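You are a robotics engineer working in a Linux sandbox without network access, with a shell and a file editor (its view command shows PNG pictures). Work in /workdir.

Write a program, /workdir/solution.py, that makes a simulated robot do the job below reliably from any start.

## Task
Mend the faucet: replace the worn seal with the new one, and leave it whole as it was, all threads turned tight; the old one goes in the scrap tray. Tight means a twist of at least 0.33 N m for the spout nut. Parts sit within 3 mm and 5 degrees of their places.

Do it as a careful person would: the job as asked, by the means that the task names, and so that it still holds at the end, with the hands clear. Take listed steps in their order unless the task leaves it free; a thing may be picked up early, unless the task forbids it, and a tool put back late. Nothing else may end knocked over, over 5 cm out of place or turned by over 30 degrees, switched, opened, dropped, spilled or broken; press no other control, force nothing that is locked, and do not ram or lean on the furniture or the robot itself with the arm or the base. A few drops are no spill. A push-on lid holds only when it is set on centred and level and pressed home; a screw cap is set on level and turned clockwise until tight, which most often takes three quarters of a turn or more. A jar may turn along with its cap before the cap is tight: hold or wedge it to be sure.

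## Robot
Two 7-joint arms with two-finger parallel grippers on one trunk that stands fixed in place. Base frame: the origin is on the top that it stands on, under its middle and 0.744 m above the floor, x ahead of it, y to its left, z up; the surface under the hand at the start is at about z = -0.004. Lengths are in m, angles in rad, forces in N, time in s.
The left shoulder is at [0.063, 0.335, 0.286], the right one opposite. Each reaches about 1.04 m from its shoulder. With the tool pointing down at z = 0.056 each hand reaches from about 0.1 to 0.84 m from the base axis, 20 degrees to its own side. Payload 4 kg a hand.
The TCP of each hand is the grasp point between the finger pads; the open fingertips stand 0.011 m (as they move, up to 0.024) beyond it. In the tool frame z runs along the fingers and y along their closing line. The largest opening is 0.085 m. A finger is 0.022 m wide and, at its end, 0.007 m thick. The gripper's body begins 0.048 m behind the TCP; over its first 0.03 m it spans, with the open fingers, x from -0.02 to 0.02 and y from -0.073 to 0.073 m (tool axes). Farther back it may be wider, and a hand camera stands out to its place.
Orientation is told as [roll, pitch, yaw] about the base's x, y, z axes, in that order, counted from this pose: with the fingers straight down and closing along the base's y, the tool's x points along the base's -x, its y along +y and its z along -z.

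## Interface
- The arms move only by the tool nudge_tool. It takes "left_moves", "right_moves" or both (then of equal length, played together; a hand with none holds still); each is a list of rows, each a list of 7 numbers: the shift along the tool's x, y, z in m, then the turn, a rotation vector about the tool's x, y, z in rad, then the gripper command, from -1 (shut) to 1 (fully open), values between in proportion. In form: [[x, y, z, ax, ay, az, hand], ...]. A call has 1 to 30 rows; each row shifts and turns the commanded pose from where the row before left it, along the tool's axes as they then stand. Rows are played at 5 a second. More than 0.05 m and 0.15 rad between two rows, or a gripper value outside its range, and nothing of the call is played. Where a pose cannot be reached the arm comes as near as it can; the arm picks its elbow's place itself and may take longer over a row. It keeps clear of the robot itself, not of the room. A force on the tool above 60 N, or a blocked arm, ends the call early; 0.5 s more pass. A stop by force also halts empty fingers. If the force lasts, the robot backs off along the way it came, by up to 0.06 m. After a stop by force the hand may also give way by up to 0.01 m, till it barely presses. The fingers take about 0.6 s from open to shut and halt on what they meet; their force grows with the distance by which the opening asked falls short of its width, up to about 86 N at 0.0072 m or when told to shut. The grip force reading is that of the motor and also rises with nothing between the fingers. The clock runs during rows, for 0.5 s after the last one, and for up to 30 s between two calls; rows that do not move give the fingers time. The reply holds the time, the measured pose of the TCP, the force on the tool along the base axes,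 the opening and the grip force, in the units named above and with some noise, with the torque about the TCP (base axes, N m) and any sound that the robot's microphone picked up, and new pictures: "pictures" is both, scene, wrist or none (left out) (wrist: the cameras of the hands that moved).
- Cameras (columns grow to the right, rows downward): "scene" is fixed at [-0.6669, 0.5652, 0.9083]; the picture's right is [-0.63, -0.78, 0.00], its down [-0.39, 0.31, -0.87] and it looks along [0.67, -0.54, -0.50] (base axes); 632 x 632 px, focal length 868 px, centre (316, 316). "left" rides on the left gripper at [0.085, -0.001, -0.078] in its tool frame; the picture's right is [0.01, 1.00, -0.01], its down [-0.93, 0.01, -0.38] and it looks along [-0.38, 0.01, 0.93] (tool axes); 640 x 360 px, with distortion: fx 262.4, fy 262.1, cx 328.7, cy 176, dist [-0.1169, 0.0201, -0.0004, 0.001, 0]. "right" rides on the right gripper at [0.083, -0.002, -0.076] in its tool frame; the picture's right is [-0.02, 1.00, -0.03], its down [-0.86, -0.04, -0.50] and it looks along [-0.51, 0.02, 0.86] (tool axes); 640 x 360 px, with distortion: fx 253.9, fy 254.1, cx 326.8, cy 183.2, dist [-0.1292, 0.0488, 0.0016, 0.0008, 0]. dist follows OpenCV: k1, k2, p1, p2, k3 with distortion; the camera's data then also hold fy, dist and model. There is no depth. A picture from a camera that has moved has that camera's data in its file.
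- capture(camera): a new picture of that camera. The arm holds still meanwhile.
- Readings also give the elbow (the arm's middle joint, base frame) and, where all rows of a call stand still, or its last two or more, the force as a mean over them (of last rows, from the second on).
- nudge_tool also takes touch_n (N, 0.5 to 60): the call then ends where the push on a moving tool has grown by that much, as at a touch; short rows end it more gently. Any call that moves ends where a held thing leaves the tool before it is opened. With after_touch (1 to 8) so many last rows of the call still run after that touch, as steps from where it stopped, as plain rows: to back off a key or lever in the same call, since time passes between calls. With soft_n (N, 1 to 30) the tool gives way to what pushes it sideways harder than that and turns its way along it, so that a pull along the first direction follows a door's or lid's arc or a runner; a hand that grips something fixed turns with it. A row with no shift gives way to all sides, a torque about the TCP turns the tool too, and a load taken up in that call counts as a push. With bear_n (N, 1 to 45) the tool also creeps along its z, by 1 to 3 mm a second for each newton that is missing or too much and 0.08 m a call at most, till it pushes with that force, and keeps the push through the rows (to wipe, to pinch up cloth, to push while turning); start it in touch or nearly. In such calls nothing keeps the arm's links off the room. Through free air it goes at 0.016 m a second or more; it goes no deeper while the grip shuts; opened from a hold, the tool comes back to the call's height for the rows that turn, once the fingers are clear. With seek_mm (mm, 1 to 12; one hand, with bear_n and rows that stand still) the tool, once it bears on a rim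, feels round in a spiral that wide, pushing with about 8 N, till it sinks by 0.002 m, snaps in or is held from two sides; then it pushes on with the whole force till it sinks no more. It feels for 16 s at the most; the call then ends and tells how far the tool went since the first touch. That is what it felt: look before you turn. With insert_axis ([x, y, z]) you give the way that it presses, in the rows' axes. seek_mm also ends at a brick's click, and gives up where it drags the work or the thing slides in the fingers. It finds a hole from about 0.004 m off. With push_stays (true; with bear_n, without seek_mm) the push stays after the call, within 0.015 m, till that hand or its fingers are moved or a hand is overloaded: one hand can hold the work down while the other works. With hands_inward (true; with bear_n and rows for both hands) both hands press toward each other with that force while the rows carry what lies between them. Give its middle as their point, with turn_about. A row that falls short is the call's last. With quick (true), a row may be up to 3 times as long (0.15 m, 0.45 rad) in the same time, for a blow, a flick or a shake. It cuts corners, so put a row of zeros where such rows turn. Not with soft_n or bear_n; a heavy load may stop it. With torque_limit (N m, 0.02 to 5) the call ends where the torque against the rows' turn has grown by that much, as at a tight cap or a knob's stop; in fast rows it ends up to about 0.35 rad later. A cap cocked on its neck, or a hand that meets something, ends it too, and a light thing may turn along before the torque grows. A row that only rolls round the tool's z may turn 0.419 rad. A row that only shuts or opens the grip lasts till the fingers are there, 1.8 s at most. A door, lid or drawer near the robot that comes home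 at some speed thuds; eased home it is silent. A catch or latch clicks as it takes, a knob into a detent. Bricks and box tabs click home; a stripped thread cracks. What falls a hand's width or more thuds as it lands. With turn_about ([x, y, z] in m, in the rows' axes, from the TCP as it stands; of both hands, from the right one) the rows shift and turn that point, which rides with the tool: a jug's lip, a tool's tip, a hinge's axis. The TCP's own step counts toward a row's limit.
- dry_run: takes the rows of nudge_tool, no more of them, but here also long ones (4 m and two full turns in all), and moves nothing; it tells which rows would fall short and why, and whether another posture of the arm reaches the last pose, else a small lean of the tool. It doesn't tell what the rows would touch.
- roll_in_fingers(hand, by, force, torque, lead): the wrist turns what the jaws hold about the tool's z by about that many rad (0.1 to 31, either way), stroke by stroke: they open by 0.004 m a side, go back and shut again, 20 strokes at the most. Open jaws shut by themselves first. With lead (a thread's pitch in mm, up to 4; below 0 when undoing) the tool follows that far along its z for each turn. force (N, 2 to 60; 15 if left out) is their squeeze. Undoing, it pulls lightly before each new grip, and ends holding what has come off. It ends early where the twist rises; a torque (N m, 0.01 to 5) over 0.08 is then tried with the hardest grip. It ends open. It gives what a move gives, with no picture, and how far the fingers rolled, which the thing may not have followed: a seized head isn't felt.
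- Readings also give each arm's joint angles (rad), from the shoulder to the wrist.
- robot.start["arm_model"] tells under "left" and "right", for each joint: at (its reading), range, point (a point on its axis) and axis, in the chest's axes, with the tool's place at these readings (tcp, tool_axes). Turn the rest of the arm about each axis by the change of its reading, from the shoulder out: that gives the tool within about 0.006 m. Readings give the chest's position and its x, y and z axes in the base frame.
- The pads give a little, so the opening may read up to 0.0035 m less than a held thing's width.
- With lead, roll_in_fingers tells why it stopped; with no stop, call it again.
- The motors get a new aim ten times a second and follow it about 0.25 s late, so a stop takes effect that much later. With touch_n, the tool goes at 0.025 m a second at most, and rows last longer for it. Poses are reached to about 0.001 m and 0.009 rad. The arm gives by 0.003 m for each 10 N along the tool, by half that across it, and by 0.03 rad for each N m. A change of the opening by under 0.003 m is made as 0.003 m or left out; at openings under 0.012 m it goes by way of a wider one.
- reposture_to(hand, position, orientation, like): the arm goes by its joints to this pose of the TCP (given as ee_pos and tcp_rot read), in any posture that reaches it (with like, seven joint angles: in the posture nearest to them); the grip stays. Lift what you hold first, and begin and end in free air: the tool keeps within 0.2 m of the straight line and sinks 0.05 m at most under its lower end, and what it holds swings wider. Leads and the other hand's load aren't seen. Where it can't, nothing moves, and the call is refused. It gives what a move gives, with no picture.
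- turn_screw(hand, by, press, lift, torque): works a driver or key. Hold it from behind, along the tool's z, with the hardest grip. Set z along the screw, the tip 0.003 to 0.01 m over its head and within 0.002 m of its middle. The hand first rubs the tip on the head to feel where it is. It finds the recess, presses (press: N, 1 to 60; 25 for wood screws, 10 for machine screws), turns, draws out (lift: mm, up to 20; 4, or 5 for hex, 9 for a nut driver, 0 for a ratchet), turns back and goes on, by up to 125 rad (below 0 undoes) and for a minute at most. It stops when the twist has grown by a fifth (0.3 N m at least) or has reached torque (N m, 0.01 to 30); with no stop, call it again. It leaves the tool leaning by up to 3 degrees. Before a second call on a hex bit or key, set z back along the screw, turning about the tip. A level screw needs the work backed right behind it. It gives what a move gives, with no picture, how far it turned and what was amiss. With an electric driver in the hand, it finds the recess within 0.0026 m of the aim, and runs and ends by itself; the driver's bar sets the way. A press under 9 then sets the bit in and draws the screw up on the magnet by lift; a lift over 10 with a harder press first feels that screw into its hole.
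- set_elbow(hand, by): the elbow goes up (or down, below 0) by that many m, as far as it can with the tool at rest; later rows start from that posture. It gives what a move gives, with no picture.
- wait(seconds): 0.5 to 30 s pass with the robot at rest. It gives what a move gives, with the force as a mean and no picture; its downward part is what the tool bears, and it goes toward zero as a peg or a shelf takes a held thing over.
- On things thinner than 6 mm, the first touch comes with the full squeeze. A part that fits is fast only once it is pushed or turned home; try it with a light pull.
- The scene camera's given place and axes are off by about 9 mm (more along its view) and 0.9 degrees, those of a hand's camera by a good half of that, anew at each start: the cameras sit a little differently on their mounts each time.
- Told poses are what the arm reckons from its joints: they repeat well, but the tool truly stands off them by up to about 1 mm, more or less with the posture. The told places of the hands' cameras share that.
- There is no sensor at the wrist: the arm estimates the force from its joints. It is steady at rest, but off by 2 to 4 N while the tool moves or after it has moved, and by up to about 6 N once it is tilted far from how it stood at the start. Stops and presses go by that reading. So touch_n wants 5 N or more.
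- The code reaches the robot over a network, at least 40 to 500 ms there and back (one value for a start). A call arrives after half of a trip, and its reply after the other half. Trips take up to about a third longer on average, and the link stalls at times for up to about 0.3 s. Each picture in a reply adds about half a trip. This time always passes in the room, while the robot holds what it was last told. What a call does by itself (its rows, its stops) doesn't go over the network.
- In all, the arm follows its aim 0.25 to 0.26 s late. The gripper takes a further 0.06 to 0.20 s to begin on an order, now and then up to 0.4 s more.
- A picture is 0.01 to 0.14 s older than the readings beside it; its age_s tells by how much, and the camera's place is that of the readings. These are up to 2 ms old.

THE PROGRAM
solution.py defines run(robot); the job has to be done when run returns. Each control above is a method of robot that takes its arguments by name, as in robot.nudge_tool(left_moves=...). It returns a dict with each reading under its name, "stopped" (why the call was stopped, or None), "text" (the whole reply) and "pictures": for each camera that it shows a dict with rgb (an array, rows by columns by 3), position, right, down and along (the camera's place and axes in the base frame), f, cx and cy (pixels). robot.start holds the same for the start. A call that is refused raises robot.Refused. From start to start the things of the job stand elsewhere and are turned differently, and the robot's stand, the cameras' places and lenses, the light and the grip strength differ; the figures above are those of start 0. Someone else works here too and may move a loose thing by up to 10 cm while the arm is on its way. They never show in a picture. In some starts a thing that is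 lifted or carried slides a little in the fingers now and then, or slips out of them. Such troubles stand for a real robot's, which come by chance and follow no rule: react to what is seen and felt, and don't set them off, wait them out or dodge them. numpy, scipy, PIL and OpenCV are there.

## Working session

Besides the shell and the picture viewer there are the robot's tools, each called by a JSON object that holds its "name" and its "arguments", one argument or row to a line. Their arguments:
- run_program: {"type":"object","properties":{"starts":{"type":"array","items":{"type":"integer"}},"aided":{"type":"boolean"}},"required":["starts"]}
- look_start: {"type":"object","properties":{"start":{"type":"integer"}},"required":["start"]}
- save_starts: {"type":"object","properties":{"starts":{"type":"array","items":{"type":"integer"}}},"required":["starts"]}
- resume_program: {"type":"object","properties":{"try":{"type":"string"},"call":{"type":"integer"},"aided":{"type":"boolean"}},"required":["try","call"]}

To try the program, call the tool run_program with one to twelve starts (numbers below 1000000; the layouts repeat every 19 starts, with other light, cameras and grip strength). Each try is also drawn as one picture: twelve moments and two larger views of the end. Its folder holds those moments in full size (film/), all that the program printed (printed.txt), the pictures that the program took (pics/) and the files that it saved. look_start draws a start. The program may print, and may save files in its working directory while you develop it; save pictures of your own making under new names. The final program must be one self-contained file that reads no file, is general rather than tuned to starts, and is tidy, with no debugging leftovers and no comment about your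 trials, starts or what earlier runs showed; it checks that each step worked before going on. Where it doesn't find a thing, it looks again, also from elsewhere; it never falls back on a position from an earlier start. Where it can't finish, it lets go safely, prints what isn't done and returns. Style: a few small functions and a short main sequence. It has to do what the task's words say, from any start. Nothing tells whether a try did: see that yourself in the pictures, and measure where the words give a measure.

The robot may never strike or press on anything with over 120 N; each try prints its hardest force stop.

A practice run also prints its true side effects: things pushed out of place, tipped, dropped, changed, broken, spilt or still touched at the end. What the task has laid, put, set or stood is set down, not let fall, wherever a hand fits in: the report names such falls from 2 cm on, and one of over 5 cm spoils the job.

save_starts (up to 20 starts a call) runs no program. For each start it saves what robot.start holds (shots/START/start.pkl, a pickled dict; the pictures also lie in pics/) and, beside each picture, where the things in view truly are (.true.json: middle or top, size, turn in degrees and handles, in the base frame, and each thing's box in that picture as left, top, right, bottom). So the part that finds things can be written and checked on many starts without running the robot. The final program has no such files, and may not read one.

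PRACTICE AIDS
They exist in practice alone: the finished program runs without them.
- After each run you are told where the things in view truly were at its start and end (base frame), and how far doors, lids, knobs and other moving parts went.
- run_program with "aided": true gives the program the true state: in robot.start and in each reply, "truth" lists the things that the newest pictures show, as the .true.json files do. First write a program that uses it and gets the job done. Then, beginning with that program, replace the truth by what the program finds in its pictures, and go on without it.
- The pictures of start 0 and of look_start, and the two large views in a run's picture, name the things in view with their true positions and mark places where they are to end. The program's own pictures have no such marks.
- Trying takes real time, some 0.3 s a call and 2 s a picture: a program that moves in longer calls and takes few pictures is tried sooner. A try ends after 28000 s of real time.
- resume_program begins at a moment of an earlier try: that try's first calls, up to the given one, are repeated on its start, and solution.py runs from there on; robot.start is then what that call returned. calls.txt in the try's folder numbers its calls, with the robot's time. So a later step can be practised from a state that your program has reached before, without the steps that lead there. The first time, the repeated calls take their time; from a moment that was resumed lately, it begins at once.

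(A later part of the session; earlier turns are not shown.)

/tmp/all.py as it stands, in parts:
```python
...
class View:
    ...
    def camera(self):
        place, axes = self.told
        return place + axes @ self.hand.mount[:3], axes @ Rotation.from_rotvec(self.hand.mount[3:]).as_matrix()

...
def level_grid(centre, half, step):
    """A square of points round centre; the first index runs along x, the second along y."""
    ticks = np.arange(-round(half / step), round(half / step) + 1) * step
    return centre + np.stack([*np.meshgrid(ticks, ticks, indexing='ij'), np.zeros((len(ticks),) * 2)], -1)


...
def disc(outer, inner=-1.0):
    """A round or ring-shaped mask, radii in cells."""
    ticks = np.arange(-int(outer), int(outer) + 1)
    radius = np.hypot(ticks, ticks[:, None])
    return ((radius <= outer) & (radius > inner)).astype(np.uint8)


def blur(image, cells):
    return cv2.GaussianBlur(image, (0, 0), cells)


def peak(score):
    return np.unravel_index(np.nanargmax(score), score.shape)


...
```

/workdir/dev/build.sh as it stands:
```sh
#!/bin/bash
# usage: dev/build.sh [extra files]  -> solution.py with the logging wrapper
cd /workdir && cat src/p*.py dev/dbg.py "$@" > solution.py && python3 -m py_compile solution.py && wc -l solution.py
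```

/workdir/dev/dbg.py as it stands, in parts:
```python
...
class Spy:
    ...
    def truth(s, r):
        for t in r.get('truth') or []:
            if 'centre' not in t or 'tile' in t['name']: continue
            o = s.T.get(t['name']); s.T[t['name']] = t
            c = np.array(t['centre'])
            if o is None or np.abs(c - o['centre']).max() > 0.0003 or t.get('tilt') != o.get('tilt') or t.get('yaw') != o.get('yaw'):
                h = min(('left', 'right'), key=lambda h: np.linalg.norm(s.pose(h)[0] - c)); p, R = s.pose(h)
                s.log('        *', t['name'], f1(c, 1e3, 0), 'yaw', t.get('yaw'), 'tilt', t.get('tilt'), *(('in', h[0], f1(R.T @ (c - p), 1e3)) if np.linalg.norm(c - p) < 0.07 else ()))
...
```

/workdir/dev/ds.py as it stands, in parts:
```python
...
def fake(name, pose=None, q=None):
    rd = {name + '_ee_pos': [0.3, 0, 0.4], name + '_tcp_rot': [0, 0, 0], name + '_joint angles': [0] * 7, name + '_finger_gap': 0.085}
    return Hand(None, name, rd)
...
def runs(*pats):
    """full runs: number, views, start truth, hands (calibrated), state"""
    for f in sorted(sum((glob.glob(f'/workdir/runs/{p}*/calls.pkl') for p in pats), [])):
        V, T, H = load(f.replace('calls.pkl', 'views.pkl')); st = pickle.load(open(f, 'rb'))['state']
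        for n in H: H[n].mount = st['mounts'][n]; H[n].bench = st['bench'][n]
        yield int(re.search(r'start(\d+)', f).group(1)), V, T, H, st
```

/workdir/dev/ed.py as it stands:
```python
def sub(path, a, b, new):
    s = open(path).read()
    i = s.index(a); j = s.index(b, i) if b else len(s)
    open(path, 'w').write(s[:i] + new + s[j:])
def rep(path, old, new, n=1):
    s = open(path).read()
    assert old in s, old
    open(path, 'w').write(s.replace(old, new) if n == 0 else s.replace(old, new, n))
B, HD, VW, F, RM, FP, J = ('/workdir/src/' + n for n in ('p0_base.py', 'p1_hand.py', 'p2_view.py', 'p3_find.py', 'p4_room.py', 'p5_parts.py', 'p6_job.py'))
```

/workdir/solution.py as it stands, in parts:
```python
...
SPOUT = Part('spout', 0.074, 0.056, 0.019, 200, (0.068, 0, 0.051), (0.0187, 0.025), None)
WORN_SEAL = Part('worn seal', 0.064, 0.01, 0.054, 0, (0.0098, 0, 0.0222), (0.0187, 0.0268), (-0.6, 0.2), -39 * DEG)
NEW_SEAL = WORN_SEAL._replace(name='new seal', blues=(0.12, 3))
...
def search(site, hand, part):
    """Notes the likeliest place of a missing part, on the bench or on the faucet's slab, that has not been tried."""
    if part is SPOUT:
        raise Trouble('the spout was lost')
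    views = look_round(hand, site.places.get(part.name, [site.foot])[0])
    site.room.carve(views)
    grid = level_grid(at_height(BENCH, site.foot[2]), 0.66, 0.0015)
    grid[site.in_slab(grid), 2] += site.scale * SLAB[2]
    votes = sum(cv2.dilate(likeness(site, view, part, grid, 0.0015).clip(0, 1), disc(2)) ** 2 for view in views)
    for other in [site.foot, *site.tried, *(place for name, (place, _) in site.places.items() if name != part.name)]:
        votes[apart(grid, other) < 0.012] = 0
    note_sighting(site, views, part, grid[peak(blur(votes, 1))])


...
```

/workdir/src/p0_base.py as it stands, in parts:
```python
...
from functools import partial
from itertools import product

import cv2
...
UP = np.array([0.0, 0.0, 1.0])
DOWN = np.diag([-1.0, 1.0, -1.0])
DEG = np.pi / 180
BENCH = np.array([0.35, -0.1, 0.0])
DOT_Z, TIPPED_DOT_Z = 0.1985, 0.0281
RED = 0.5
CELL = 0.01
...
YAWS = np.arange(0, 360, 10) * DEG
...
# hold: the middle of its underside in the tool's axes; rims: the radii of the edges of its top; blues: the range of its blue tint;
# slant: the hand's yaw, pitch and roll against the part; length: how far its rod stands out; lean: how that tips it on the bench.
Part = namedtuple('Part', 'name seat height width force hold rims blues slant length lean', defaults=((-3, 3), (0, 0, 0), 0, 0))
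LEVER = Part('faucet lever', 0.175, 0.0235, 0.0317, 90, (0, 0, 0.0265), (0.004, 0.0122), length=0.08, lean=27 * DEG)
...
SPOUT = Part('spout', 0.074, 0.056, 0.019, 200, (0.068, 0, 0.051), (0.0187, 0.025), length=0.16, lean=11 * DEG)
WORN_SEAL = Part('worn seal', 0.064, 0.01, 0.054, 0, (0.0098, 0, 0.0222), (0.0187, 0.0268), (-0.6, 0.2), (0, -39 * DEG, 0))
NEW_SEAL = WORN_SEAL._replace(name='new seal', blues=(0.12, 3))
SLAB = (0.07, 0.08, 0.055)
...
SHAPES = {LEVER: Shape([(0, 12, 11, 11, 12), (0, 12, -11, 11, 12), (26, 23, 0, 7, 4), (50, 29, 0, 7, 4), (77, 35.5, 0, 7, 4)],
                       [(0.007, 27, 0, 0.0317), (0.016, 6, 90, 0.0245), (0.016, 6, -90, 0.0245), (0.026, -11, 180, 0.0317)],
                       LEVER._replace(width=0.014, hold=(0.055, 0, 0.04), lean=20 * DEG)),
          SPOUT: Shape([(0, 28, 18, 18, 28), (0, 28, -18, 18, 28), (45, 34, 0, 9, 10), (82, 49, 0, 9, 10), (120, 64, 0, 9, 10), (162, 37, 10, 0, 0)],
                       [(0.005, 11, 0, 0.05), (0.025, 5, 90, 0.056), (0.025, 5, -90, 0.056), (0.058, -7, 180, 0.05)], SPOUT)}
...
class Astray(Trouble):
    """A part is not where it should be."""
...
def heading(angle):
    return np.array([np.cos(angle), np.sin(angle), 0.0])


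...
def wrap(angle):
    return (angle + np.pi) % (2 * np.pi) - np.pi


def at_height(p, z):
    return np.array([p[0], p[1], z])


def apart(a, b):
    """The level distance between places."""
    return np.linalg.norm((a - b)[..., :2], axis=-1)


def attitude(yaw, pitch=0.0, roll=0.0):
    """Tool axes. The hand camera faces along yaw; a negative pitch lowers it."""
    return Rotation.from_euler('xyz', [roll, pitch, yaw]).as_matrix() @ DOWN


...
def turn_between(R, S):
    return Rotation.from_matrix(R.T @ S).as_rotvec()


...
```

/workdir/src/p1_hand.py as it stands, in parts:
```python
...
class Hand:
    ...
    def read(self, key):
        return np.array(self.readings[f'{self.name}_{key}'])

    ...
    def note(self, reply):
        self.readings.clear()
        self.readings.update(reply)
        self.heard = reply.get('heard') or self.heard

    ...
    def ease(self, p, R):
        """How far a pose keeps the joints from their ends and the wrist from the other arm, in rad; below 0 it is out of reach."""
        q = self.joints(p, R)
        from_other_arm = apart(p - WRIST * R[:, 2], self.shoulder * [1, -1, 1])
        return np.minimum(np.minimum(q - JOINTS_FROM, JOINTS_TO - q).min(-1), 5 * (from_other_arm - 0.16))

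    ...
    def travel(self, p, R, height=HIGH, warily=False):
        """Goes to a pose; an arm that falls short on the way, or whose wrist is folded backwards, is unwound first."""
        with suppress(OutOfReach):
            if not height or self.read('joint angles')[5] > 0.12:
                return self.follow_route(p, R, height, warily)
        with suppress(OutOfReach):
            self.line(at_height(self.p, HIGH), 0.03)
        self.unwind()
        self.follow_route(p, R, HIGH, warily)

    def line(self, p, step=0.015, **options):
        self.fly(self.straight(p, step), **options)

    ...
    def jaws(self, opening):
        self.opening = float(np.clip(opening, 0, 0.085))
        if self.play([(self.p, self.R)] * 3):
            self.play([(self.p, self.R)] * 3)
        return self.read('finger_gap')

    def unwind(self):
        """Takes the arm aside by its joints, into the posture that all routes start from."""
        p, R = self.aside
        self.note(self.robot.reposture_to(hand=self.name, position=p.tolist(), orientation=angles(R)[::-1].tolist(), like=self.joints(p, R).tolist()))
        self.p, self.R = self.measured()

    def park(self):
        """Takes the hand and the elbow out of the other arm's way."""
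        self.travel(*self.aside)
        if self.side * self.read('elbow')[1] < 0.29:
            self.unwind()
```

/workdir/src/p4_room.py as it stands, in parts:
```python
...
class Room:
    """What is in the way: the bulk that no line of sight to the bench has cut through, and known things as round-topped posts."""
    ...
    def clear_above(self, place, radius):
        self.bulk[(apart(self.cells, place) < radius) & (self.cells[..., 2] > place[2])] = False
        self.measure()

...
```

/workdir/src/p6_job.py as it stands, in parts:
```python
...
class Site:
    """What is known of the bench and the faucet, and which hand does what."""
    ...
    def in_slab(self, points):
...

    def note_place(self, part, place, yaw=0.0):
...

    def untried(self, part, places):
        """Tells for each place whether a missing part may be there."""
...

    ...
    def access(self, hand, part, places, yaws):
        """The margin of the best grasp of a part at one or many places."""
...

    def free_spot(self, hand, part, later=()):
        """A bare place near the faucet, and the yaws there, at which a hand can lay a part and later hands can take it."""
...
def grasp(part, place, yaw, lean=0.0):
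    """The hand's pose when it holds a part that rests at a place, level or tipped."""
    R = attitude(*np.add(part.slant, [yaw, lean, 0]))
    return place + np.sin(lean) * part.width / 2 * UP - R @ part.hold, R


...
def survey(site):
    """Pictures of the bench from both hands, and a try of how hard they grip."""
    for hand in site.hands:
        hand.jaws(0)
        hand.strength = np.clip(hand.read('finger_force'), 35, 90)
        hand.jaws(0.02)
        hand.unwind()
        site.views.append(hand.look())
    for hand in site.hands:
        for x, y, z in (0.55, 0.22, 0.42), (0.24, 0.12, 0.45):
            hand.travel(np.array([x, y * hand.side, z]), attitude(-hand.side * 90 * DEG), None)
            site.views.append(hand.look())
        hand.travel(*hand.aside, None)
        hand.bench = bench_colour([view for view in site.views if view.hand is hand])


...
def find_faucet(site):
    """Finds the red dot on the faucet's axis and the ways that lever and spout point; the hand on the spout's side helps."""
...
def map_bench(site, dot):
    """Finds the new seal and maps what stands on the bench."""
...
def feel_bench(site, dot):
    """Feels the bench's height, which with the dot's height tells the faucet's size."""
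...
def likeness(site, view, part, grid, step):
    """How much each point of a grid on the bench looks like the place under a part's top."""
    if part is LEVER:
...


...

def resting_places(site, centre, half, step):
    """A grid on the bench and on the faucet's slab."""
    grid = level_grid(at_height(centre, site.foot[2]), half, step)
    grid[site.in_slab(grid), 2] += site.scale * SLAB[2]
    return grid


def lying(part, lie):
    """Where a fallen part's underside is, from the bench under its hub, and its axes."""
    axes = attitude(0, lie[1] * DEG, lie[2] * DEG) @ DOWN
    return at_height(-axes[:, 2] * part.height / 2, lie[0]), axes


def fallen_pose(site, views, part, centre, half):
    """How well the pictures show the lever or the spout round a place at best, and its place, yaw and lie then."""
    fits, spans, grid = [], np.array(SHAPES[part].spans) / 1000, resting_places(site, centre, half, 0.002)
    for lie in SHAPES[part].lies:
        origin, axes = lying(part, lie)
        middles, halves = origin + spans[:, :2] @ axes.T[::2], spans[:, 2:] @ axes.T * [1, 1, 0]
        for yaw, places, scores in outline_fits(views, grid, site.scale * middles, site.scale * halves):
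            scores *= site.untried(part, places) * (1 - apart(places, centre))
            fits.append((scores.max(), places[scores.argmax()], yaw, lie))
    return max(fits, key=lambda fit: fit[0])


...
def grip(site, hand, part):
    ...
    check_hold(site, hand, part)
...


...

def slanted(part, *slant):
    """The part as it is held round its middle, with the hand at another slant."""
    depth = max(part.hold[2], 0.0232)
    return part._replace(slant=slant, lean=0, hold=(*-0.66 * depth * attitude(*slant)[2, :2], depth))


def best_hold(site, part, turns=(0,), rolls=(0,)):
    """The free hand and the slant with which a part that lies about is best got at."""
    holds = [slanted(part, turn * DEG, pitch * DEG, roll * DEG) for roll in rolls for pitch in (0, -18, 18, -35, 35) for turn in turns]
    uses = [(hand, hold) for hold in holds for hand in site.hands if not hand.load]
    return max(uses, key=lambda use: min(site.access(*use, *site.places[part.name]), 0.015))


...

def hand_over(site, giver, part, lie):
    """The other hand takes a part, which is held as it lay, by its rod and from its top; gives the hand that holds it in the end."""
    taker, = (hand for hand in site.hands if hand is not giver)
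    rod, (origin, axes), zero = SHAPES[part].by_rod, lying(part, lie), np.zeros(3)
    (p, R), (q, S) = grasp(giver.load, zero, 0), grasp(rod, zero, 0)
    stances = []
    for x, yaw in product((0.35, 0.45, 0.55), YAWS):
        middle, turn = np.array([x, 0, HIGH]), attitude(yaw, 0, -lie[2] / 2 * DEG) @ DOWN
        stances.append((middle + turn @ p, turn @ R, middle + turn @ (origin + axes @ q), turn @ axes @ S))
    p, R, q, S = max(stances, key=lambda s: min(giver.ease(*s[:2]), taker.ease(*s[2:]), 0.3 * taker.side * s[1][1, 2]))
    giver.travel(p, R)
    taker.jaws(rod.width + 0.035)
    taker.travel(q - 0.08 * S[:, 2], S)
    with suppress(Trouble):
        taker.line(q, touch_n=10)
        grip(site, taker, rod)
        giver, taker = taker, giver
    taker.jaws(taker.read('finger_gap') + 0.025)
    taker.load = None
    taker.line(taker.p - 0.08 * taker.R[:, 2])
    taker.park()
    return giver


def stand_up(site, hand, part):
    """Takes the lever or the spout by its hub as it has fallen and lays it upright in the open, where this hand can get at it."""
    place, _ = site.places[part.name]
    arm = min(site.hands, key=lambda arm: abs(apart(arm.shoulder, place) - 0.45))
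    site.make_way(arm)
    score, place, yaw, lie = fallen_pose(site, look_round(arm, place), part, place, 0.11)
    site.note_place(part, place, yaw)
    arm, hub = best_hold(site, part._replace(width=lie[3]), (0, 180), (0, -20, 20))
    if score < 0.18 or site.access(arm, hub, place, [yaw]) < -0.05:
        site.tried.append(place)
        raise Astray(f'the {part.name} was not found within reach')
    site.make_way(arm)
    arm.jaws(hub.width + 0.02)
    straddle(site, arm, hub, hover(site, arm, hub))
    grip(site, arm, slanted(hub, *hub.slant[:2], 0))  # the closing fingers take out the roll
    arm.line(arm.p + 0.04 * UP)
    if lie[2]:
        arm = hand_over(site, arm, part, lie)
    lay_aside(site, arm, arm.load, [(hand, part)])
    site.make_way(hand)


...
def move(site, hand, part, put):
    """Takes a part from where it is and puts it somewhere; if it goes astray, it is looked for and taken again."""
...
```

```bash
cd /workdir && python3 - <<'E'
exec(open('/workdir/dev/ed.py').read())
rep(HD, '''    def unwind(self):
        """Takes the arm aside by its joints, into the posture that all routes start from."""
        p, R = self.aside
''', '''    def swing(self, p, R):
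        """Goes by the joints to a pose high up, into the posture that all routes start from."""
''')
rep(HD, "self.unwind()", "self.swing(*self.aside)", 0)
rep(J, "hand.unwind()", "hand.swing(*hand.aside)", 0)
sub(J, "def hand_over(", "def stand_up(", '''def meeting(giver, taker, part, lie):
    """The poses in the air in which one hand holds a part as it lay and the other has its rod, from the part's top."""
    origin, axes = lying(part, lie)
    (p, R), (q, S) = (grasp(hold, 0, 0) for hold in (giver.load, SHAPES[part].by_rod))
    turns = (attitude(yaw, pitch * DEG, -lie[2] / 2 * DEG) @ DOWN for yaw in YAWS for pitch in (0, -25, 25))
    pairs = [((MEETING + T @ p, T @ R), (MEETING + T @ (origin + axes @ q), T @ axes @ S)) for T in turns]
    pairs = [pair for pair in pairs if pair[0][1][1, 2] * giver.side < -0.4 > pair[1][1][1, 2] * taker.side]
    return max(pairs, key=lambda pair: min(giver.ease(*pair[0]), taker.ease(*pair[1])))


def hand_over(site, holder, part, lie):
    """Passes a part to the other hand; gives the hand that holds it in the end."""
    other, = (hand for hand in site.hands if hand is not holder)
    offer, (p, R) = meeting(holder, other, part, lie)
    holder.park()
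    holder.swing(*offer)
    other.jaws(0.05)
    other.swing(p - 0.1 * R[:, 2], R)
    with suppress(Trouble):
        other.line(p, touch_n=10)
        grip(site, other, SHAPES[part].by_rod)
        holder, other = other, holder
    other.jaws(other.read('finger_gap') + 0.02)
    other.load = None
    other.line(other.p - 0.1 * other.R[:, 2])
    for hand in other, holder:
        hand.swing(*hand.aside)
    return holder


''')
rep(B, "from itertools import product\n", "")
rep(B, "DOT_Z, TIPPED", "MEETING = np.array([0.48, 0.0, 0.38])\nDOT_Z, TIPPED")
E
sed -i 's/^exec(open(.\/workdir\/dev\/ds.py.).read())$/&\nfrom itertools import product/' dev/t20.py
cat > dev/e20.py <<'E'
def experiment(robot):
    site = Site(robot); rng = np.random.default_rng()
    survey(site); dot = find_faucet(site); map_bench(site, dot); feel_bench(site, dot)
    hand, helper = site.hand, site.helper
    nearer = min(site.hands, key=lambda arm: apart(arm.shoulder, dot))
    def raw(h, poses, opens, **k):
        rows = []
        for (p, R), o in zip(poses, opens):
            rows.append([*(h.R.T @ (p - h.p)), *turn_between(h.R, R), o / 0.0425 - 1]); h.p, h.R = p, R
        h.opening = opens[-1]
        h.note(robot.nudge_tool(**{h.name + '_moves': np.round(rows, 4).tolist()}, **k))
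    def flick(site, h, part):
        g = float(h.read('finger_gap')) + 0.004
        h.line(h.p - 0.008 * UP)
        p = h.p + [*rng.normal(0, 0.004, 2), 0.025]
        raw(h, [(h.p, h.R), (p, h.R), (p + 0.01 * UP, h.R)] + [(p + 0.01 * UP, h.R)] * 6, [g] * 9)
    def once(how, put):
        done = []
        def f(site, h, part):
            if done: return put(site, h, part)
            done.append(1); how(site, h, part); raise Astray('injected')
        return f
    move(site, nearer, LEVER, once(flick, fit_lever))
E
dev/build.sh dev/e20.py
cat > dev/t21.py <<'E'
# offline smoke test of the recovery planning
exec(open('/workdir/dev/ds.py').read())
import time
H=[fake('right'),fake('left')]
for part in SHAPES:
  for lie in SHAPES[part].lies[1:]:
    out=[]
    for t in 0,180:
      for pitch in -35,-18,0,18,35:
        H[0].load=slanted(part,t*DEG,pitch*DEG,0); a,b=meeting(*H,part,lie); out.append(min(H[0].ease(*a),H[1].ease(*b)))
    print(part.name,lie[2],np.round(out,2))
for n,V,T,Hs,st in runs('036'):
  for part,k in (LEVER,0),(SPOUT,4):
    W=[v for v in V if v.tag.startswith('look_round')][4*k:4*k+4]
    if len(W)<4: continue
    t=W[-1].truth[part.name]; c=np.array(t['centre'])
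    if not -0.02<c[2]<0.07: continue
    site=Site.__new__(Site); site.hands=[Hs['right'],Hs['left']]; site.foot=st['foot']; site.scale=st['scale']; site.facing=st['yaws']['faucet lever']; site.tried=[]; site.places={}
    site.room=Room([v for v in V if not v.tag.startswith('look_round')]+W, site.in_slab); room=site.room; foot=site.foot
    spout=heading(st['yaws']['spout'])
    for out in 0, 0.04 * heading(site.facing), 0.06 * spout, 0.12 * spout: room.clear_above(foot + out + 0.045 * UP, 0.075)
    room.posts['column'] = [foot + 0.17 * UP], 0.035
    room.posts[SPOUT.name] = [foot + out * spout + 0.12 * UP for out in (0.06, 0.11, 0.15)], 0.035
    t0=time.time()
    grid = resting_places(site, BENCH, 0.66, 0.0015)
    votes = sum(cv2.dilate(likeness(site, view, part, grid, 0.0015).clip(0, 1), disc(2)) ** 2 for view in W)
    votes = blur(votes * site.untried(part, grid), 1)
    score,place,yaw,lie=fallen_pose(site,W,part,at_height(np.mean([v.camera()[0] for v in W],0),0) if k else foot,0.35)
    o,M=lying(part,lie); e=place + attitude(yaw) @ DOWN @ (o + M @ ((0.034, 0, 0.0205) if part is LEVER else (0.0735, 0, 0.0395))) * site.scale-c
    site.note_place(part,place,yaw); t1=time.time()
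    arm, hub = best_hold(site, part._replace(width=lie[3]), (0, 180), (0, -20, 20))
    spot,yaws=site.free_spot(arm,hub,[(site.hands[0],part)])
    print(n,part.name[-5:],t['tilt'],'votes %.1f %.0fmm'%(votes.max(),apart(grid[peak(votes)],c)*1e3),'| %.2f'%score,lie[2],np.round(e*1e3),arm.name,np.round(np.array(hub.slant)/DEG),'%.3f'%site.access(arm,hub,place,[yaw]),'%.3f'%site.access(arm,hub,spot,yaws),'%.0fs %.0fs'%(t1-t0,time.time()-t1))
E
python3 dev/t21.py
```

```text
1464 solution.py
faucet lever 90 [0.39 0.45 0.36 0.48 0.38 0.23 0.19 0.21 0.17 0.25]
faucet lever -90 [0.26 0.19 0.14 0.17 0.22 0.27 0.21 0.25 0.26 0.36]
faucet lever 180 [0.28 0.34 0.34 0.25 0.13 0.13 0.25 0.33 0.34 0.28]
spout 90 [0.35 0.46 0.33 0.46 0.37 0.22 0.2  0.16 0.15 0.2 ]
spout -90 [0.26 0.19 0.17 0.17 0.2  0.24 0.17 0.19 0.26 0.35]
spout 180 [0.29 0.36 0.33 0.27 0.14 0.14 0.25 0.33 0.36 0.29]
133 lever 5 votes 3.6 34mm | 0.20 180 [ 1. -2. -7.] left [ 0.  0. 20.] 0.004 0.039 4s 1s
134 lever 169 votes 1.0 247mm | 0.20 0 [-100.  117.   50.] right [0. 0. 0.] -0.014 0.031 4s 1s
135 lever 90 votes 0.9 274mm | 0.26 -90 [ 1. -2. -2.] left [180. -18. -20.] -0.016 0.047 4s 1s
136 lever 90 votes 1.0 356mm | 0.36 90 [ 7.  1. -0.] right [ 0. 18. 20.] -0.028 0.022 4s 1s
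137 lever 90 votes 0.9 153mm | 0.58 -90 [ 1. -4. -1.] right [180. -18. -20.] -0.021 0.036 4s 1s
137 spout 173 votes 0.7 72mm | 0.22 180 [ 3.  1. -2.] right [0. 0. 0.] 0.078 0.017 5s 1s
139 lever 142 votes 1.0 320mm | 0.20 0 [-101.   58.   19.] right [ 0.  0. 20.] -0.015 0.039 4s 1s
139 spout 12 votes 1.4 69mm | 0.17 0 [-2. -4. -3.] left [180. -35.  20.] 0.016 0.056 5s 1s
141 spout 90 votes 0.2 289mm | 0.59 -90 [-2.  2. -1.] left [0. 0. 0.] 0.037 0.045 5s 1s
142 lever 88 votes 1.0 155mm | 0.27 90 [  1.  -6. -12.] left [  0.  35. -20.] -0.007 0.038 4s 1s
142 spout 10 votes 0.8 69mm | 0.32 0 [ 0.  2. -1.] right [180.  35.  20.] 0.009 0.027 5s 1s
145 lever 169 votes 1.0 368mm | 0.46 180 [ 1. -1.  0.] left [  0. -35.   0.] 0.013 0.050 5s 1s
147 lever 90 votes 1.0 388mm | 0.35 90 [ 3.  0. -1.] left [180.   0.   0.] 0.018 0.024 5s 1s
151 lever 90 votes 1.0 311mm | 0.39 -90 [ 1.  1. -1.] right [180. -18.  20.] -0.035 0.035 5s 1s
151 spout 90 votes 0.2 384mm | 0.49 90 [ 2.  1. -1.] left [180. -18.   0.] 0.022 0.036 7s 1s
```

```bash
cd /workdir && grep -n "def meeting\|def hand_over\|def stand_up\|def swing" src/*.py && python3 - <<'E'
exec(open('/workdir/dev/ed.py').read())
rep(J, "    site.note_place(part, place, yaw)\n    arm, hub =", "    site.note_place(part, place, yaw)\n    site.room.clear_above(place + CELL * UP, 0.1)\n    arm, hub =")
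rep('/workdir/dev/t21.py', "site.note_place(part,place,yaw);", "site.note_place(part,place,yaw); site.room.clear_above(place + CELL * UP, 0.1);")
rep('/workdir/dev/t21.py', "'%.0fs %.0fs'%(t1-t0,time.time()-t1))", "'slab frame',np.round((place-foot)@attitude(site.facing)*1e3),round(wrap(yaw-site.facing)/DEG))")
rep('/workdir/dev/t21.py', "for part,k in (LEVER,0),(SPOUT,4):", "for part,k in (LEVER,0),:")
E
python3 dev/t21.py
```

```text
src/p1_hand.py:140:    def swing(self, p, R):
src/p6_job.py:625:def meeting(giver, taker, part, lie):
src/p6_job.py:635:def hand_over(site, holder, part, lie):
src/p6_job.py:655:def stand_up(site, hand, part):
faucet lever 90 [0.39 0.45 0.36 0.48 0.38 0.23 0.19 0.21 0.17 0.25]
faucet lever -90 [0.26 0.19 0.14 0.17 0.22 0.27 0.21 0.25 0.26 0.36]
faucet lever 180 [0.28 0.34 0.34 0.25 0.13 0.13 0.25 0.33 0.34 0.28]
spout 90 [0.35 0.46 0.33 0.46 0.37 0.22 0.2  0.16 0.15 0.2 ]
spout -90 [0.26 0.19 0.17 0.17 0.2  0.24 0.17 0.19 0.26 0.35]
spout 180 [0.29 0.36 0.33 0.27 0.14 0.14 0.25 0.33 0.36 0.29]
133 lever 5 votes 3.6 34mm | 0.20 180 [ 1. -2. -7.] left [180.  18. -20.] 0.010 0.038 slab frame [-119.  -20.    0.] 3
134 lever 169 votes 1.0 247mm | 0.20 0 [-100.  117.   50.] right [0. 0. 0.] -0.014 0.031 slab frame [-12.  83. -52.] -102
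135 lever 90 votes 0.9 274mm | 0.26 -90 [ 1. -2. -2.] left [180. -18.   0.] 0.008 0.035 slab frame [-114.  -92.    0.] -99
136 lever 90 votes 1.0 356mm | 0.36 90 [ 7.  1. -0.] left [180.   0.   0.] 0.016 0.033 slab frame [-133.   11.    0.] -134
137 lever 90 votes 0.9 153mm | 0.58 -90 [ 1. -4. -1.] right [  0. -35.   0.] 0.001 0.024 slab frame [-103.  -84.    0.] 86
139 lever 142 votes 1.0 320mm | 0.20 0 [-101.   58.   19.] right [ 0.  0. 20.] -0.015 0.039 slab frame [-35.  83. -55.] -108
142 lever 88 votes 1.0 155mm | 0.27 90 [  1.  -6. -12.] right [ 0. 18.  0.] 0.012 0.035 slab frame [-146.  -62.    0.] -162
145 lever 169 votes 1.0 368mm | 0.46 180 [ 1. -1.  0.] left [0. 0. 0.] 0.018 0.039 slab frame [-148.    7.    0.] -90
147 lever 90 votes 1.0 388mm | 0.35 90 [ 3.  0. -1.] left [180.   0.   0.] 0.018 0.024 slab frame [-165.  132.    0.] -90
151 lever 90 votes 1.0 311mm | 0.39 -90 [ 1.  1. -1.] left [0. 0. 0.] -0.012 0.043 slab frame [-114.  -43.    0.] 99
```

```bash
cd /workdir && python3 - <<'E'
exec(open('/workdir/dev/ed.py').read())
rep(J, "site.room.clear_above(place + CELL * UP, 0.1)", "site.room.clear_above(place - 2 * CELL * UP, 0.1)")
rep('/workdir/dev/t21.py', "place + CELL * UP", "place - 2 * CELL * UP")
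rep('/workdir/dev/t21.py', "'slab frame',", "'noroll %.3f'%site.access(*best_hold(site, part, (0, 180)),place,[yaw]),")
rep('/workdir/dev/t21.py', "grid = resting_places(site, BENCH, 0.66, 0.0015)", "grid = level_grid(at_height(BENCH, site.foot[2]), 0.66, 0.0015)")
sub(J, "def resting_places(", "def lying(", "")
rep(J, "resting_places(site, centre, half, 0.002)", "level_grid(centre, half, 0.002)")
rep(J, "    grid = resting_places(site, BENCH, 0.66, 0.0015)\n", "    grid = level_grid(at_height(BENCH, site.foot[2]), 0.66, 0.0015)\n    grid[site.in_slab(grid), 2] += site.scale * SLAB[2]\n")
E
python3 dev/t21.py | tail -10
```

```text
133 lever 5 votes 3.6 34mm | 0.20 0 [-140.   34.  -10.] right [  0.  35. -20.] -0.044 0.037 noroll -0.045 [-30.  73.   0.] -105
134 lever 169 votes 1.0 247mm | 0.18 0 [-118.  117.   -2.] left [180. -18.  20.] -0.039 0.032 noroll -0.048 [ 1. 71.  0.] -102
135 lever 90 votes 0.9 274mm | 0.26 -90 [ 1. -2. -2.] left [180. -18.   0.] 0.008 0.035 noroll 0.008 [-114.  -92.    0.] -99
136 lever 90 votes 1.0 356mm | 0.36 90 [ 7.  1. -0.] left [180.   0.   0.] 0.019 0.033 noroll 0.019 [-133.   11.    0.] -134
137 lever 90 votes 0.7 176mm | 0.58 -90 [ 1. -4. -1.] right [  0. -35.   0.] 0.001 0.024 noroll 0.001 [-103.  -84.    0.] 86
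139 lever 142 votes 1.0 320mm | 0.20 180 [-97.  35. -34.] left [  0. -18. -20.] -0.040 0.035 noroll -0.048 [-43.  62.   0.] -108
142 lever 88 votes 1.0 381mm | 0.27 90 [  1.  -6. -12.] right [ 0. 18.  0.] 0.012 0.035 noroll 0.012 [-146.  -62.    0.] -162
145 lever 169 votes 1.0 368mm | 0.46 180 [ 1. -1.  0.] left [0. 0. 0.] 0.019 0.039 noroll 0.019 [-148.    7.    0.] -90
147 lever 90 votes 1.0 388mm | 0.35 90 [ 3.  0. -1.] left [180.   0.   0.] 0.018 0.024 noroll 0.018 [-165.  132.    0.] -90
151 lever 90 votes 1.0 311mm | 0.39 -90 [ 1.  1. -1.] left [0. 0. 0.] -0.012 0.043 noroll -0.012 [-114.  -43.    0.] 99
```

```bash
cd /workdir && python3 - <<'E'
exec(open('/workdir/dev/ed.py').read())
rep(J, "scores *= site.untried(part, places) * (1 - apart(places, centre))", "scores *= site.untried(part, places) * ~site.in_slab(places) * (1 - apart(places, centre))")
sub(J, "def slanted(", "    uses = [(hand, hold)", '''def slanted(part, pitch, turn):
    """The part as it is held round its middle, with the hand at another slant."""
    depth = max(part.hold[2], 0.0232)
    return part._replace(pitch=pitch, turn=turn, lean=0, hold=(-0.66 * depth * np.sin(pitch), 0, depth))


def best_hold(site, part):
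    """The free hand and the slant with which a part that lies about is best got at."""
    holds = [slanted(part, pitch * DEG, turn) for pitch in (0, -18, 18, -35, 35) for turn in ((0, np.pi) if part.length else [0])]
''')
rep(J, "best_hold(site, part._replace(width=lie[3]), (0, 180), (0, -20, 20))", "best_hold(site, part._replace(width=lie[3]))")
rep(J, "    grip(site, arm, slanted(hub, *hub.slant[:2], 0))  # the closing fingers take out the roll\n", "    grip(site, arm, hub)\n")
rep(J, "R = attitude(*np.add(part.slant, [yaw, lean, 0]))", "R = attitude(yaw + part.turn, part.pitch + lean)")
rep(B, "# slant: the hand's yaw, pitch and roll against the part;", "# pitch, turn: of the hand against the part;")
rep(B, "blues slant length lean', defaults=((-3, 3), (0, 0, 0), 0, 0))", "blues pitch turn length lean', defaults=((-3, 3), 0, 0, 0, 0))")
rep(B, "(0, -39 * DEG, 0))", "-39 * DEG)")
T='/workdir/dev/t21.py'
rep(T, "slanted(part,t*DEG,pitch*DEG,0)", "slanted(part,pitch*DEG,t*DEG)")
rep(T, ", (0, 180), (0, -20, 20))", ")")
rep(T, "'noroll %.3f'%site.access(*best_hold(site, part, (0, 180)),place,[yaw]),", "")
rep(T, "np.array(hub.slant)", "np.array([hub.turn,hub.pitch])")
E
python3 dev/t21.py | tail -10 | cut -c1-110; dev/build.sh dev/e20.py
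```

```text
133 lever 5 votes 3.6 34mm | 0.20 180 [ 1. -2. -7.] right [180.   0.] -0.005 0.038 [-119.  -20.    0.] 3
134 lever 169 votes 1.0 247mm | 0.16 180 [-111.  122.    0.] right [0. 0.] -0.041 0.031 [-1. 80.  0.] -102
135 lever 90 votes 0.9 274mm | 0.26 -90 [ 1. -2. -2.] left [180. -18.] 0.008 0.035 [-114.  -92.    0.] -99
136 lever 90 votes 1.0 356mm | 0.36 90 [ 7.  1. -0.] left [180.   0.] 0.019 0.033 [-133.   11.    0.] -134
137 lever 90 votes 0.7 176mm | 0.58 -90 [ 1. -4. -1.] right [  0. -35.] 0.001 0.024 [-103.  -84.    0.] 86
139 lever 142 votes 1.0 320mm | 0.17 180 [-83.  63. -34.] right [  0. -18.] -0.047 0.039 [-52.  92.   0.] -108
142 lever 88 votes 1.0 381mm | 0.27 90 [  1.  -6. -12.] right [ 0. 18.] 0.012 0.035 [-146.  -62.    0.] -162
145 lever 169 votes 1.0 368mm | 0.46 180 [ 1. -1.  0.] left [0. 0.] 0.019 0.039 [-148.    7.    0.] -90
147 lever 90 votes 1.0 388mm | 0.35 90 [ 3.  0. -1.] left [180.   0.] 0.018 0.024 [-165.  132.    0.] -90
151 lever 90 votes 1.0 311mm | 0.39 -90 [ 1.  1. -1.] left [0. 0.] -0.012 0.043 [-114.  -43.    0.] 99
1459 solution.py
```

```bash
cd /workdir && python3 - <<'E'
exec(open('/workdir/dev/ed.py').read())
rep(J, "if score < 0.18 or site.access(arm, hub, place, [yaw]) < -0.05:", "if score < 0.15 or site.access(arm, hub, place, [yaw]) < -0.03:")
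E
dev/build.sh dev/e20.py
```

```text
1459 solution.py
```

{"name": "run_program", "arguments": {
  "starts": [135,136,137,142,145,151],
  "aided": true
}}

```text
start 135: the program ran to its end; ended at 300 s after 109 calls; force stops 0; side effects: faucet lever is still touched; picture: runs/037_start135/film.png
truly, at the start (base frame, m): new seal middle [0.514, -0.367, 0.0], turned 151.0 degrees; spout middle [0.325, 0.054, 0.107], turned 70.0 degrees; slip ring middle [0.3, -0.014, 0.127], turned -95.0 degrees; spout nut middle [0.3, -0.014, 0.139], turned -95.0 degrees; trim dome middle [0.3, -0.014, 0.156], turned -95.0 degrees; faucet lever middle [0.333, -0.017, 0.187], turned -95.0 degrees; worn seal middle [0.3, -0.014, 0.064], turned -95.0 degrees; scrap tray top [0.129, -0.191, 0.0], turned -86.0 degrees; leaflet middle [0.52, -0.089, 0.13], turned -93.0 degrees
truly, at the end (base frame, m): new seal middle [0.514, -0.367, 0.0], turned 151.0 degrees; spout middle [0.325, 0.054, 0.107], turned 70.0 degrees; slip ring middle [0.3, -0.014, 0.127], turned -95.0 degrees; spout nut middle [0.3, -0.014, 0.139], turned -95.0 degrees; trim dome middle [0.3, -0.014, 0.156], turned -95.0 degrees; faucet lever middle [0.361, 0.445, 0.414], turned 0.0 degrees; worn seal middle [0.3, -0.014, 0.064], turned -95.0 degrees
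[67] astray faucet lever: injected
[74] astray faucet lever: the faucet lever is not in the fingers
fallen 0.23 180 err [0 -2 -0] 169
fallen 0.27 180 err [1 -4 -0] 169
^^^^^^^^^^^^^^^^^^
  File "solution.py", line 1233, in stand_up
    arm = hand_over(site, arm, part, lie)
  File "solution.py", line 1200, in hand_over
    holder.swing(*offer)
    ~~~~~~~~~~~~^^^^^^^^
  File "solution.py", line 256, in swing
    self.note(self.robot.reposture_to(hand=self.name, position=p.tolist(), orientation=angles(R)[::-1].tolist(), like=self.joints(p, R).tolist()))
              ~~~~~~~~~~~~~~~~~~~~~~~^^^^^^^^^^^^^^^^^^^^^^^^^^^^^^^^^^^^^^^^^^^^^^^^^^^^^^^^^^^^^^^^^^^^^^^^^^^^^^^^^^^^^^^^^^^^^^^^^^^^^^^^^^^^
  File "solution.py", line 1357, in call
    try: r = getattr(s.robot, name)(**kw)
             ~~~~~~~~~~~~~~~~~~~~~~^^^^^^
           ~~~~~~~~~~~~^^
Refused: it found no way there; nothing moved

t=299.1 lever 516/-85d dome 0 nut 0 ring 0 spout 0/0d seal 418

start 136: the program ran to its end; ended at 703 s after 242 calls; force stops 0; side effects: none; picture: runs/037_start136/film.png
truly, at the start (base frame, m): new seal middle [0.174, -0.251, -0.002], turned 78.0 degrees; spout middle [0.379, 0.225, 0.103], turned 61.0 degrees; slip ring middle [0.344, 0.163, 0.123], turned -104.0 degrees; spout nut middle [0.344, 0.163, 0.134], turned -104.0 degrees; trim dome middle [0.344, 0.163, 0.151], turned -104.0 degrees; faucet lever middle [0.376, 0.155, 0.182], turned -104.0 degrees; worn seal middle [0.344, 0.163, 0.06], turned -104.0 degrees; scrap tray top [0.32, -0.035, -0.003], turned -11.0 degrees
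truly, at the end (base frame, m): new seal middle [0.174, -0.251, -0.002], turned 78.0 degrees; spout middle [0.378, 0.225, 0.103], turned 61.0 degrees; slip ring middle [0.344, 0.163, 0.123], turned -104.0 degrees; spout nut middle [0.344, 0.163, 0.134], turned -104.0 degrees; trim dome middle [0.344, 0.163, 0.151], turned -104.0 degrees; faucet lever middle [0.451, 0.215, 0.003], turned 30.0 degrees; worn seal middle [0.344, 0.163, 0.06], turned -104.0 degrees; scrap tray top [0.32, -0.035, -0.003], turned -11.0 degrees; leaflet middle [0.562, 0.007, 0.13], turned -97.0 degrees; scrap tray middle [0.32, -0.035, 0.006], turned -11.0 degrees; white diamond tile middle [0.543, 0.531, -0.001], turned -63.0 degrees; white diamond tile middle [0.465, 0.555, -0.001], turned -120.0 degrees; yellow triangle tile middle [0.338, 0.569, -0.001], turned 71.0 degrees; yellow triangle tile middle [0.619, 0.578, -0.001], turned -83.0 degrees; white diamond tile middle [0.409, 0.613, -0.001], turned -85.0 degrees; white diamond tile middle [0.314, 0.63, -0.001], turned -110.0 degrees
[70] astray faucet lever: injected
[77] astray faucet lever: the faucet lever is not in the fingers
fallen 0.28 0 err [-14 26 -1] 27
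[108] astray faucet lever: the faucet lever is not in the fingers
fallen 0.30 0 err [-14 27 -1] 27
[140] astray faucet lever: the faucet lever is not in the fingers
fallen 0.28 0 err [-14 26 -1] 27
[173] astray faucet lever: the faucet lever is not in the fingers
fallen 0.30 0 err [-15 26 -1] 26
[207] astray faucet lever: the faucet lever is not in the fingers
fallen 0.27 0 err [-15 27 -1] 26
[240] astray faucet lever: the faucet lever is not in the fingers
Traceback (most recent call last):
  File "solution.py", line 1420, in run
    try: (globals().get('experiment') or _run)(SPY)
         ~~~~~~~~~~~~~~~~~~~~~~~~~~~~~~~~~~~~~^^^^^
  File "solution.py", line 1459, in experiment
    move(site, nearer, LEVER, once(flick, fit_lever))
    ~~~~^^^^^^^^^^^^^^^^^^^^^^^^^^^^^^^^^^^^^^^^^^^^^
  File "solution.py", line 1275, in move
    raise Trouble(f'the {part.name} has gone astray')
<run_path>.Trouble: the faucet lever has gone astray

t=703.2 lever 203/-46d dome 0 nut 0 ring 0 spout 1/0d seal 452

start 137: the program ran to its end; ended at 613 s after 240 calls; force stops 0; side effects: none; picture: runs/037_start137/film.png
truly, at the start (base frame, m): new seal middle [0.005, -0.085, -0.003], turned 62.0 degrees; spout middle [0.294, -0.101, 0.097], turned 65.0 degrees; slip ring middle [0.266, -0.163, 0.117], turned -100.0 degrees; spout nut middle [0.266, -0.163, 0.128], turned -100.0 degrees; trim dome middle [0.266, -0.163, 0.144], turned -100.0 degrees; faucet lever middle [0.297, -0.168, 0.174], turned -100.0 degrees; worn seal middle [0.266, -0.163, 0.057], turned -100.0 degrees; scrap tray top [0.264, -0.306, -0.004], turned 88.0 degrees; leaflet middle [0.521, -0.244, 0.118], turned -105.0 degrees; book winter cooking middle [0.403, -0.643, 0.092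], turned -59.0 degrees; jar of oregano middle [0.579, 0.088, 0.04], turned 76.0 degrees; tall mug middle [0.155, -0.584, 0.062], turned 96.0 degrees; scrap tray middle [0.264, -0.306, 0.004], turned 88.0 degrees
truly, at the end (base frame, m): new seal middle [0.005, -0.085, -0.003], turned 62.0 degrees; spout middle [0.294, -0.101, 0.097], turned 65.0 degrees; slip ring middle [0.266, -0.163, 0.117], turned -100.0 degrees; spout nut middle [0.266, -0.163, 0.128], turned -100.0 degrees; trim dome middle [0.266, -0.163, 0.144], turned -100.0 degrees; faucet lever middle [0.297, -0.168, 0.174], turned -99.0 degrees; worn seal middle [0.266, -0.163, 0.057], turned -100.0 degrees; scrap tray top [0.264, -0.306, -0.004], turned 88.0 degrees; scrap tray middle [0.264, -0.306, 0.004], turned 88.0 degrees; leaflet middle [0.527, -0.246, 0.118], turned -105.0 degrees; yellow triangle tile middle [0.278, 0.156, -0.002], turned 118.0 degrees; jar of oregano middle [0.579, 0.088, 0.04], turned 76.0 degrees
[67] astray faucet lever: injected
[74] astray faucet lever: the faucet lever is not in the fingers
fallen 0.51 180 err [-1 -5 0] 169
fallen 0.57 180 err [-0 -3 0] 169
[104] astray faucet lever: stopped in row 3 (left hand): the held thing left the tool; 
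fallen 0.64 -90 err [1 -2 -1] 90
fallen 0.64 -90 err [2 1 -1] 90
[161] astray faucet lever: stopped in row 4 (right hand): the held thing left the tool;
fallen 0.58 180 err [2 -2 0] 169
fallen 0.56 180 err [3 -1 0] 169
t=612.5 lever 0/1d dome 0 nut 0 ring 0 spout 0/0d seal 279

start 142: the program ran to its end; ended at 397 s after 155 calls; force stops 0; side effects: none; picture: runs/037_start142/film.png
truly, at the start (base frame, m): new seal middle [0.073, -0.154, 0.003], turned 67.0 degrees; spout middle [0.295, 0.218, 0.106], turned 74.0 degrees; slip ring middle [0.275, 0.15, 0.127], turned -91.0 degrees; spout nut middle [0.275, 0.15, 0.139], turned 76.0 degrees; trim dome middle [0.275, 0.15, 0.155], turned -91.0 degrees; faucet lever middle [0.307, 0.149, 0.185], turned -91.0 degrees; worn seal middle [0.275, 0.149, 0.065], turned -91.0 degrees; scrap tray top [0.297, 0.021, 0.002], turned -2.0 degrees; leaflet middle [0.533, 0.074, 0.134], turned -90.0 degrees; jar of oregano middle [0.42, -0.237, 0.046], turned -41.0 degrees; scrap tray middle [0.297, 0.021, 0.011], turned -2.0 degrees
truly, at the end (base frame, m): new seal middle [0.073, -0.154, 0.003], turned 67.0 degrees; spout middle [0.294, 0.218, 0.106], turned 73.0 degrees; slip ring middle [0.274, 0.15, 0.127], turned -88.0 degrees; spout nut middle [0.275, 0.15, 0.139], turned 75.0 degrees; trim dome middle [0.275, 0.15, 0.155], turned -91.0 degrees; faucet lever middle [0.307, 0.149, 0.185], turned -91.0 degrees; worn seal middle [0.274, 0.15, 0.065], turned -91.0 degrees; scrap tray top [0.297, 0.021, 0.002], turned -2.0 degrees; scrap tray middle [0.297, 0.021, 0.011], turned -2.0 degrees; leaflet middle [0.545, 0.073, 0.134], turned -91.0 degrees; can of peach halves middle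 [0.238, 0.465, 0.053], turned 11.0 degrees; laundry detergent middle [0.514, 0.46, 0.141], turned -68.0 degrees
[70] astray faucet lever: injected
[77] astray faucet lever: the faucet lever is not in the fingers
fallen 0.37 0 err [-4 -2 -2] 169
fallen 0.52 180 err [-1 -2 1] 169
t=396.5 lever 0/0d dome 0 nut 0 ring 1 spout 1/-1d seal 369

start 145: the program ran to its end; ended at 269 s after 103 calls; force stops 0; side effects: faucet leaflet is still touched; picture: runs/037_start145/film.png
truly, at the start (base frame, m): new seal middle [0.231, -0.209, -0.003], turned -138.0 degrees; spout middle [0.282, 0.295, 0.107], turned 89.0 degrees; slip ring middle [0.28, 0.221, 0.128], turned -76.0 degrees; spout nut middle [0.28, 0.221, 0.139], turned -76.0 degrees; trim dome middle [0.28, 0.221, 0.157], turned -76.0 degrees; faucet lever middle [0.313, 0.229, 0.189], turned -76.0 degrees; worn seal middle [0.28, 0.221, 0.062], turned -76.0 degrees; scrap tray top [0.418, 0.056, -0.004], turned -85.0 degrees; leaflet middle [0.613, 0.068, 0.125], turned -74.0 degrees; tall mug middle [0.426, -0.259, 0.062], turned 131.0 degrees; scrap tray middle [0.418, 0.056, 0.005], turned -85.0 degrees
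truly, at the end (base frame, m): new seal middle [0.231, -0.209, -0.003], turned -138.0 degrees; spout middle [0.282, 0.295, 0.107], turned 89.0 degrees; slip ring middle [0.28, 0.221, 0.128], turned -76.0 degrees; spout nut middle [0.28, 0.221, 0.139], turned -76.0 degrees; trim dome middle [0.28, 0.221, 0.157], turned -76.0 degrees; worn seal middle [0.28, 0.221, 0.062], turned -76.0 degrees; scrap tray top [0.418, 0.056, -0.004], turned -85.0 degrees; leaflet middle [0.613, 0.068, 0.125], turned -74.0 degrees; scrap tray middle [0.418, 0.056, 0.005], turned -85.0 degrees; tall mug middle [0.426, -0.259, 0.062], turned 131.0 degrees
[70] astray faucet lever: injected
[77] astray faucet lever: the faucet lever is not in the fingers
fallen 0.17 0 err [-54 -152 -1] 27
fallen 0.17 180 err [-45 -177 2] 27
lace, yaw, part.lean) for yaw in yaws], 0.06, [part.name])
  File "solution.py", line 641, in descend
    hand.travel(p + height * UP, R, warily=site.margin(hand, p + height * UP, R, ignoring) < 0.012)
    ~~~~~~~~~~~^^^^^^^^^^^^^^^^^^^^^^^^^^^^^^^^^^^^^^^^^^^^^^^^^^^^^^^^^^^^^^^^^^^^^^^^^^^^^^^^^^^^
  File "solution.py", line 223, in travel
    return self.follow_route(p, R, height, warily)
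           ~~~~~~~~~~~~~~~~~^^^^^^^^^^^^^^^^^^^^^^
  File "solution.py", line 217, in follow_route
    self.fly(poses[free:], touch_n=12)
    ~~~~~~~~^^^^^^^^^^^^^^^^^^^^^^^^^^
  File "solution.py", line 208, in fly
    raise (Astray if 'left the tool' in stop else OutOfReach if 'out of reach' in stop else Trouble)(stop)
<run_path>.Trouble: stopped in row 8 (right hand): the force on the tool changed by as much as was asked; the commanded pose now lies on the row's line, as far along as the tool got

t=269.2 lever 309/-8d dome 0 nut 0 ring 0 spout 0/0d seal 438

start 151: the program ran to its end; ended at 450 s after 164 calls; force stops 0; side effects: faucet lever is still touched; picture: runs/037_start151/film.png
truly, at the start (base frame, m): new seal middle [0.187, 0.139, -0.003], turned -95.0 degrees; spout middle [0.309, 0.07, 0.097], turned 60.0 degrees; slip ring middle [0.275, 0.01, 0.119], turned -105.0 degrees; spout nut middle [0.275, 0.01, 0.13], turned -142.0 degrees; trim dome middle [0.275, 0.01, 0.145], turned -105.0 degrees; faucet lever middle [0.305, 0.002, 0.175], turned -105.0 degrees; worn seal middle [0.274, 0.009, 0.057], turned -105.0 degrees; scrap tray top [0.226, -0.131, -0.004], turned 74.0 degrees; leaflet middle [0.447, -0.148, 0.118], turned -102.0 degrees; scrap tray middle [0.226, -0.131, 0.005], turned 74.0 degrees; yellow triangle tile middle [0.311, 0.32, -0.002], turned 112.0 degrees; cream cleanser middle [0.218, -0.436, 0.1], turned -128.0 degrees
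truly, at the end (base frame, m): new seal middle [0.187, 0.139, -0.003], turned -95.0 degrees; spout middle [0.309, 0.07, 0.097], turned 60.0 degrees; slip ring middle [0.275, 0.01, 0.119], turned -105.0 degrees; spout nut middle [0.275, 0.01, 0.13], turned -142.0 degrees; trim dome middle [0.275, 0.01, 0.145], turned -105.0 degrees; faucet lever middle [0.11, -0.099, 0.003], turned 170.0 degrees; worn seal middle [0.274, 0.009, 0.057], turned -105.0 degrees; scrap tray top [0.226, -0.131, -0.004], turned 74.0 degrees; scrap tray middle [0.226, -0.131, 0.005], turned 74.0 degrees; cream cleanser middle [0.218, -0.436, 0.1], turned -128.0 degrees; leaflet middle [0.464, -0.152, 0.118], turned -103.0 degrees
[69] astray faucet lever: injected
[76] astray faucet lever: the faucet lever is not in the fingers
fallen 0.33 180 err [0 -1 0] 169
fallen 0.44 180 err [-1 -0 0] 169
[107] astray faucet lever: the faucet lever is not in the fingers
fallen 0.63 180 err [-1 -6 0] 169
fallen 0.39 180 err [-0 -7 0] 169
Traceback (most recent call last):
  File "solution.py", line 1420, in run
    try: (globals().get('experiment') or _run)(SPY)
         ~~~~~~~~~~~~~~~~~~~~~~~~~~~~~~~~~~~~~^^^^^
  File "solution.py", line 1459, in experiment
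    move(site, nearer, LEVER, once(flick, fit_lever))
    ~~~~^^^^^^^^^^^^^^^^^^^^^^^^^^^^^^^^^^^^^^^^^^^^^
  File "solution.py", line 1265, in move
    stand_up(site, hand, part)
    ~~~~~~~~^^^^^^^^^^^^^^^^^^
  File "solution.py", line 1234, in stand_up
    lay_aside(site, arm, arm.load, [(hand, part)])
    ~~~~~~~~~^^^^^^^^^^^^^^^^^^^^^^^^^^^^^^^^^^^^^
  File "solution.py", line 958, in lay_aside
    raise Trouble(f'no place was found for the {part.name}')
<run_path>.Trouble: no place was found for the faucet lever

t=449.6 lever 279/-85d dome 0 nut 0 ring 0 spout 0/0d seal 168
```

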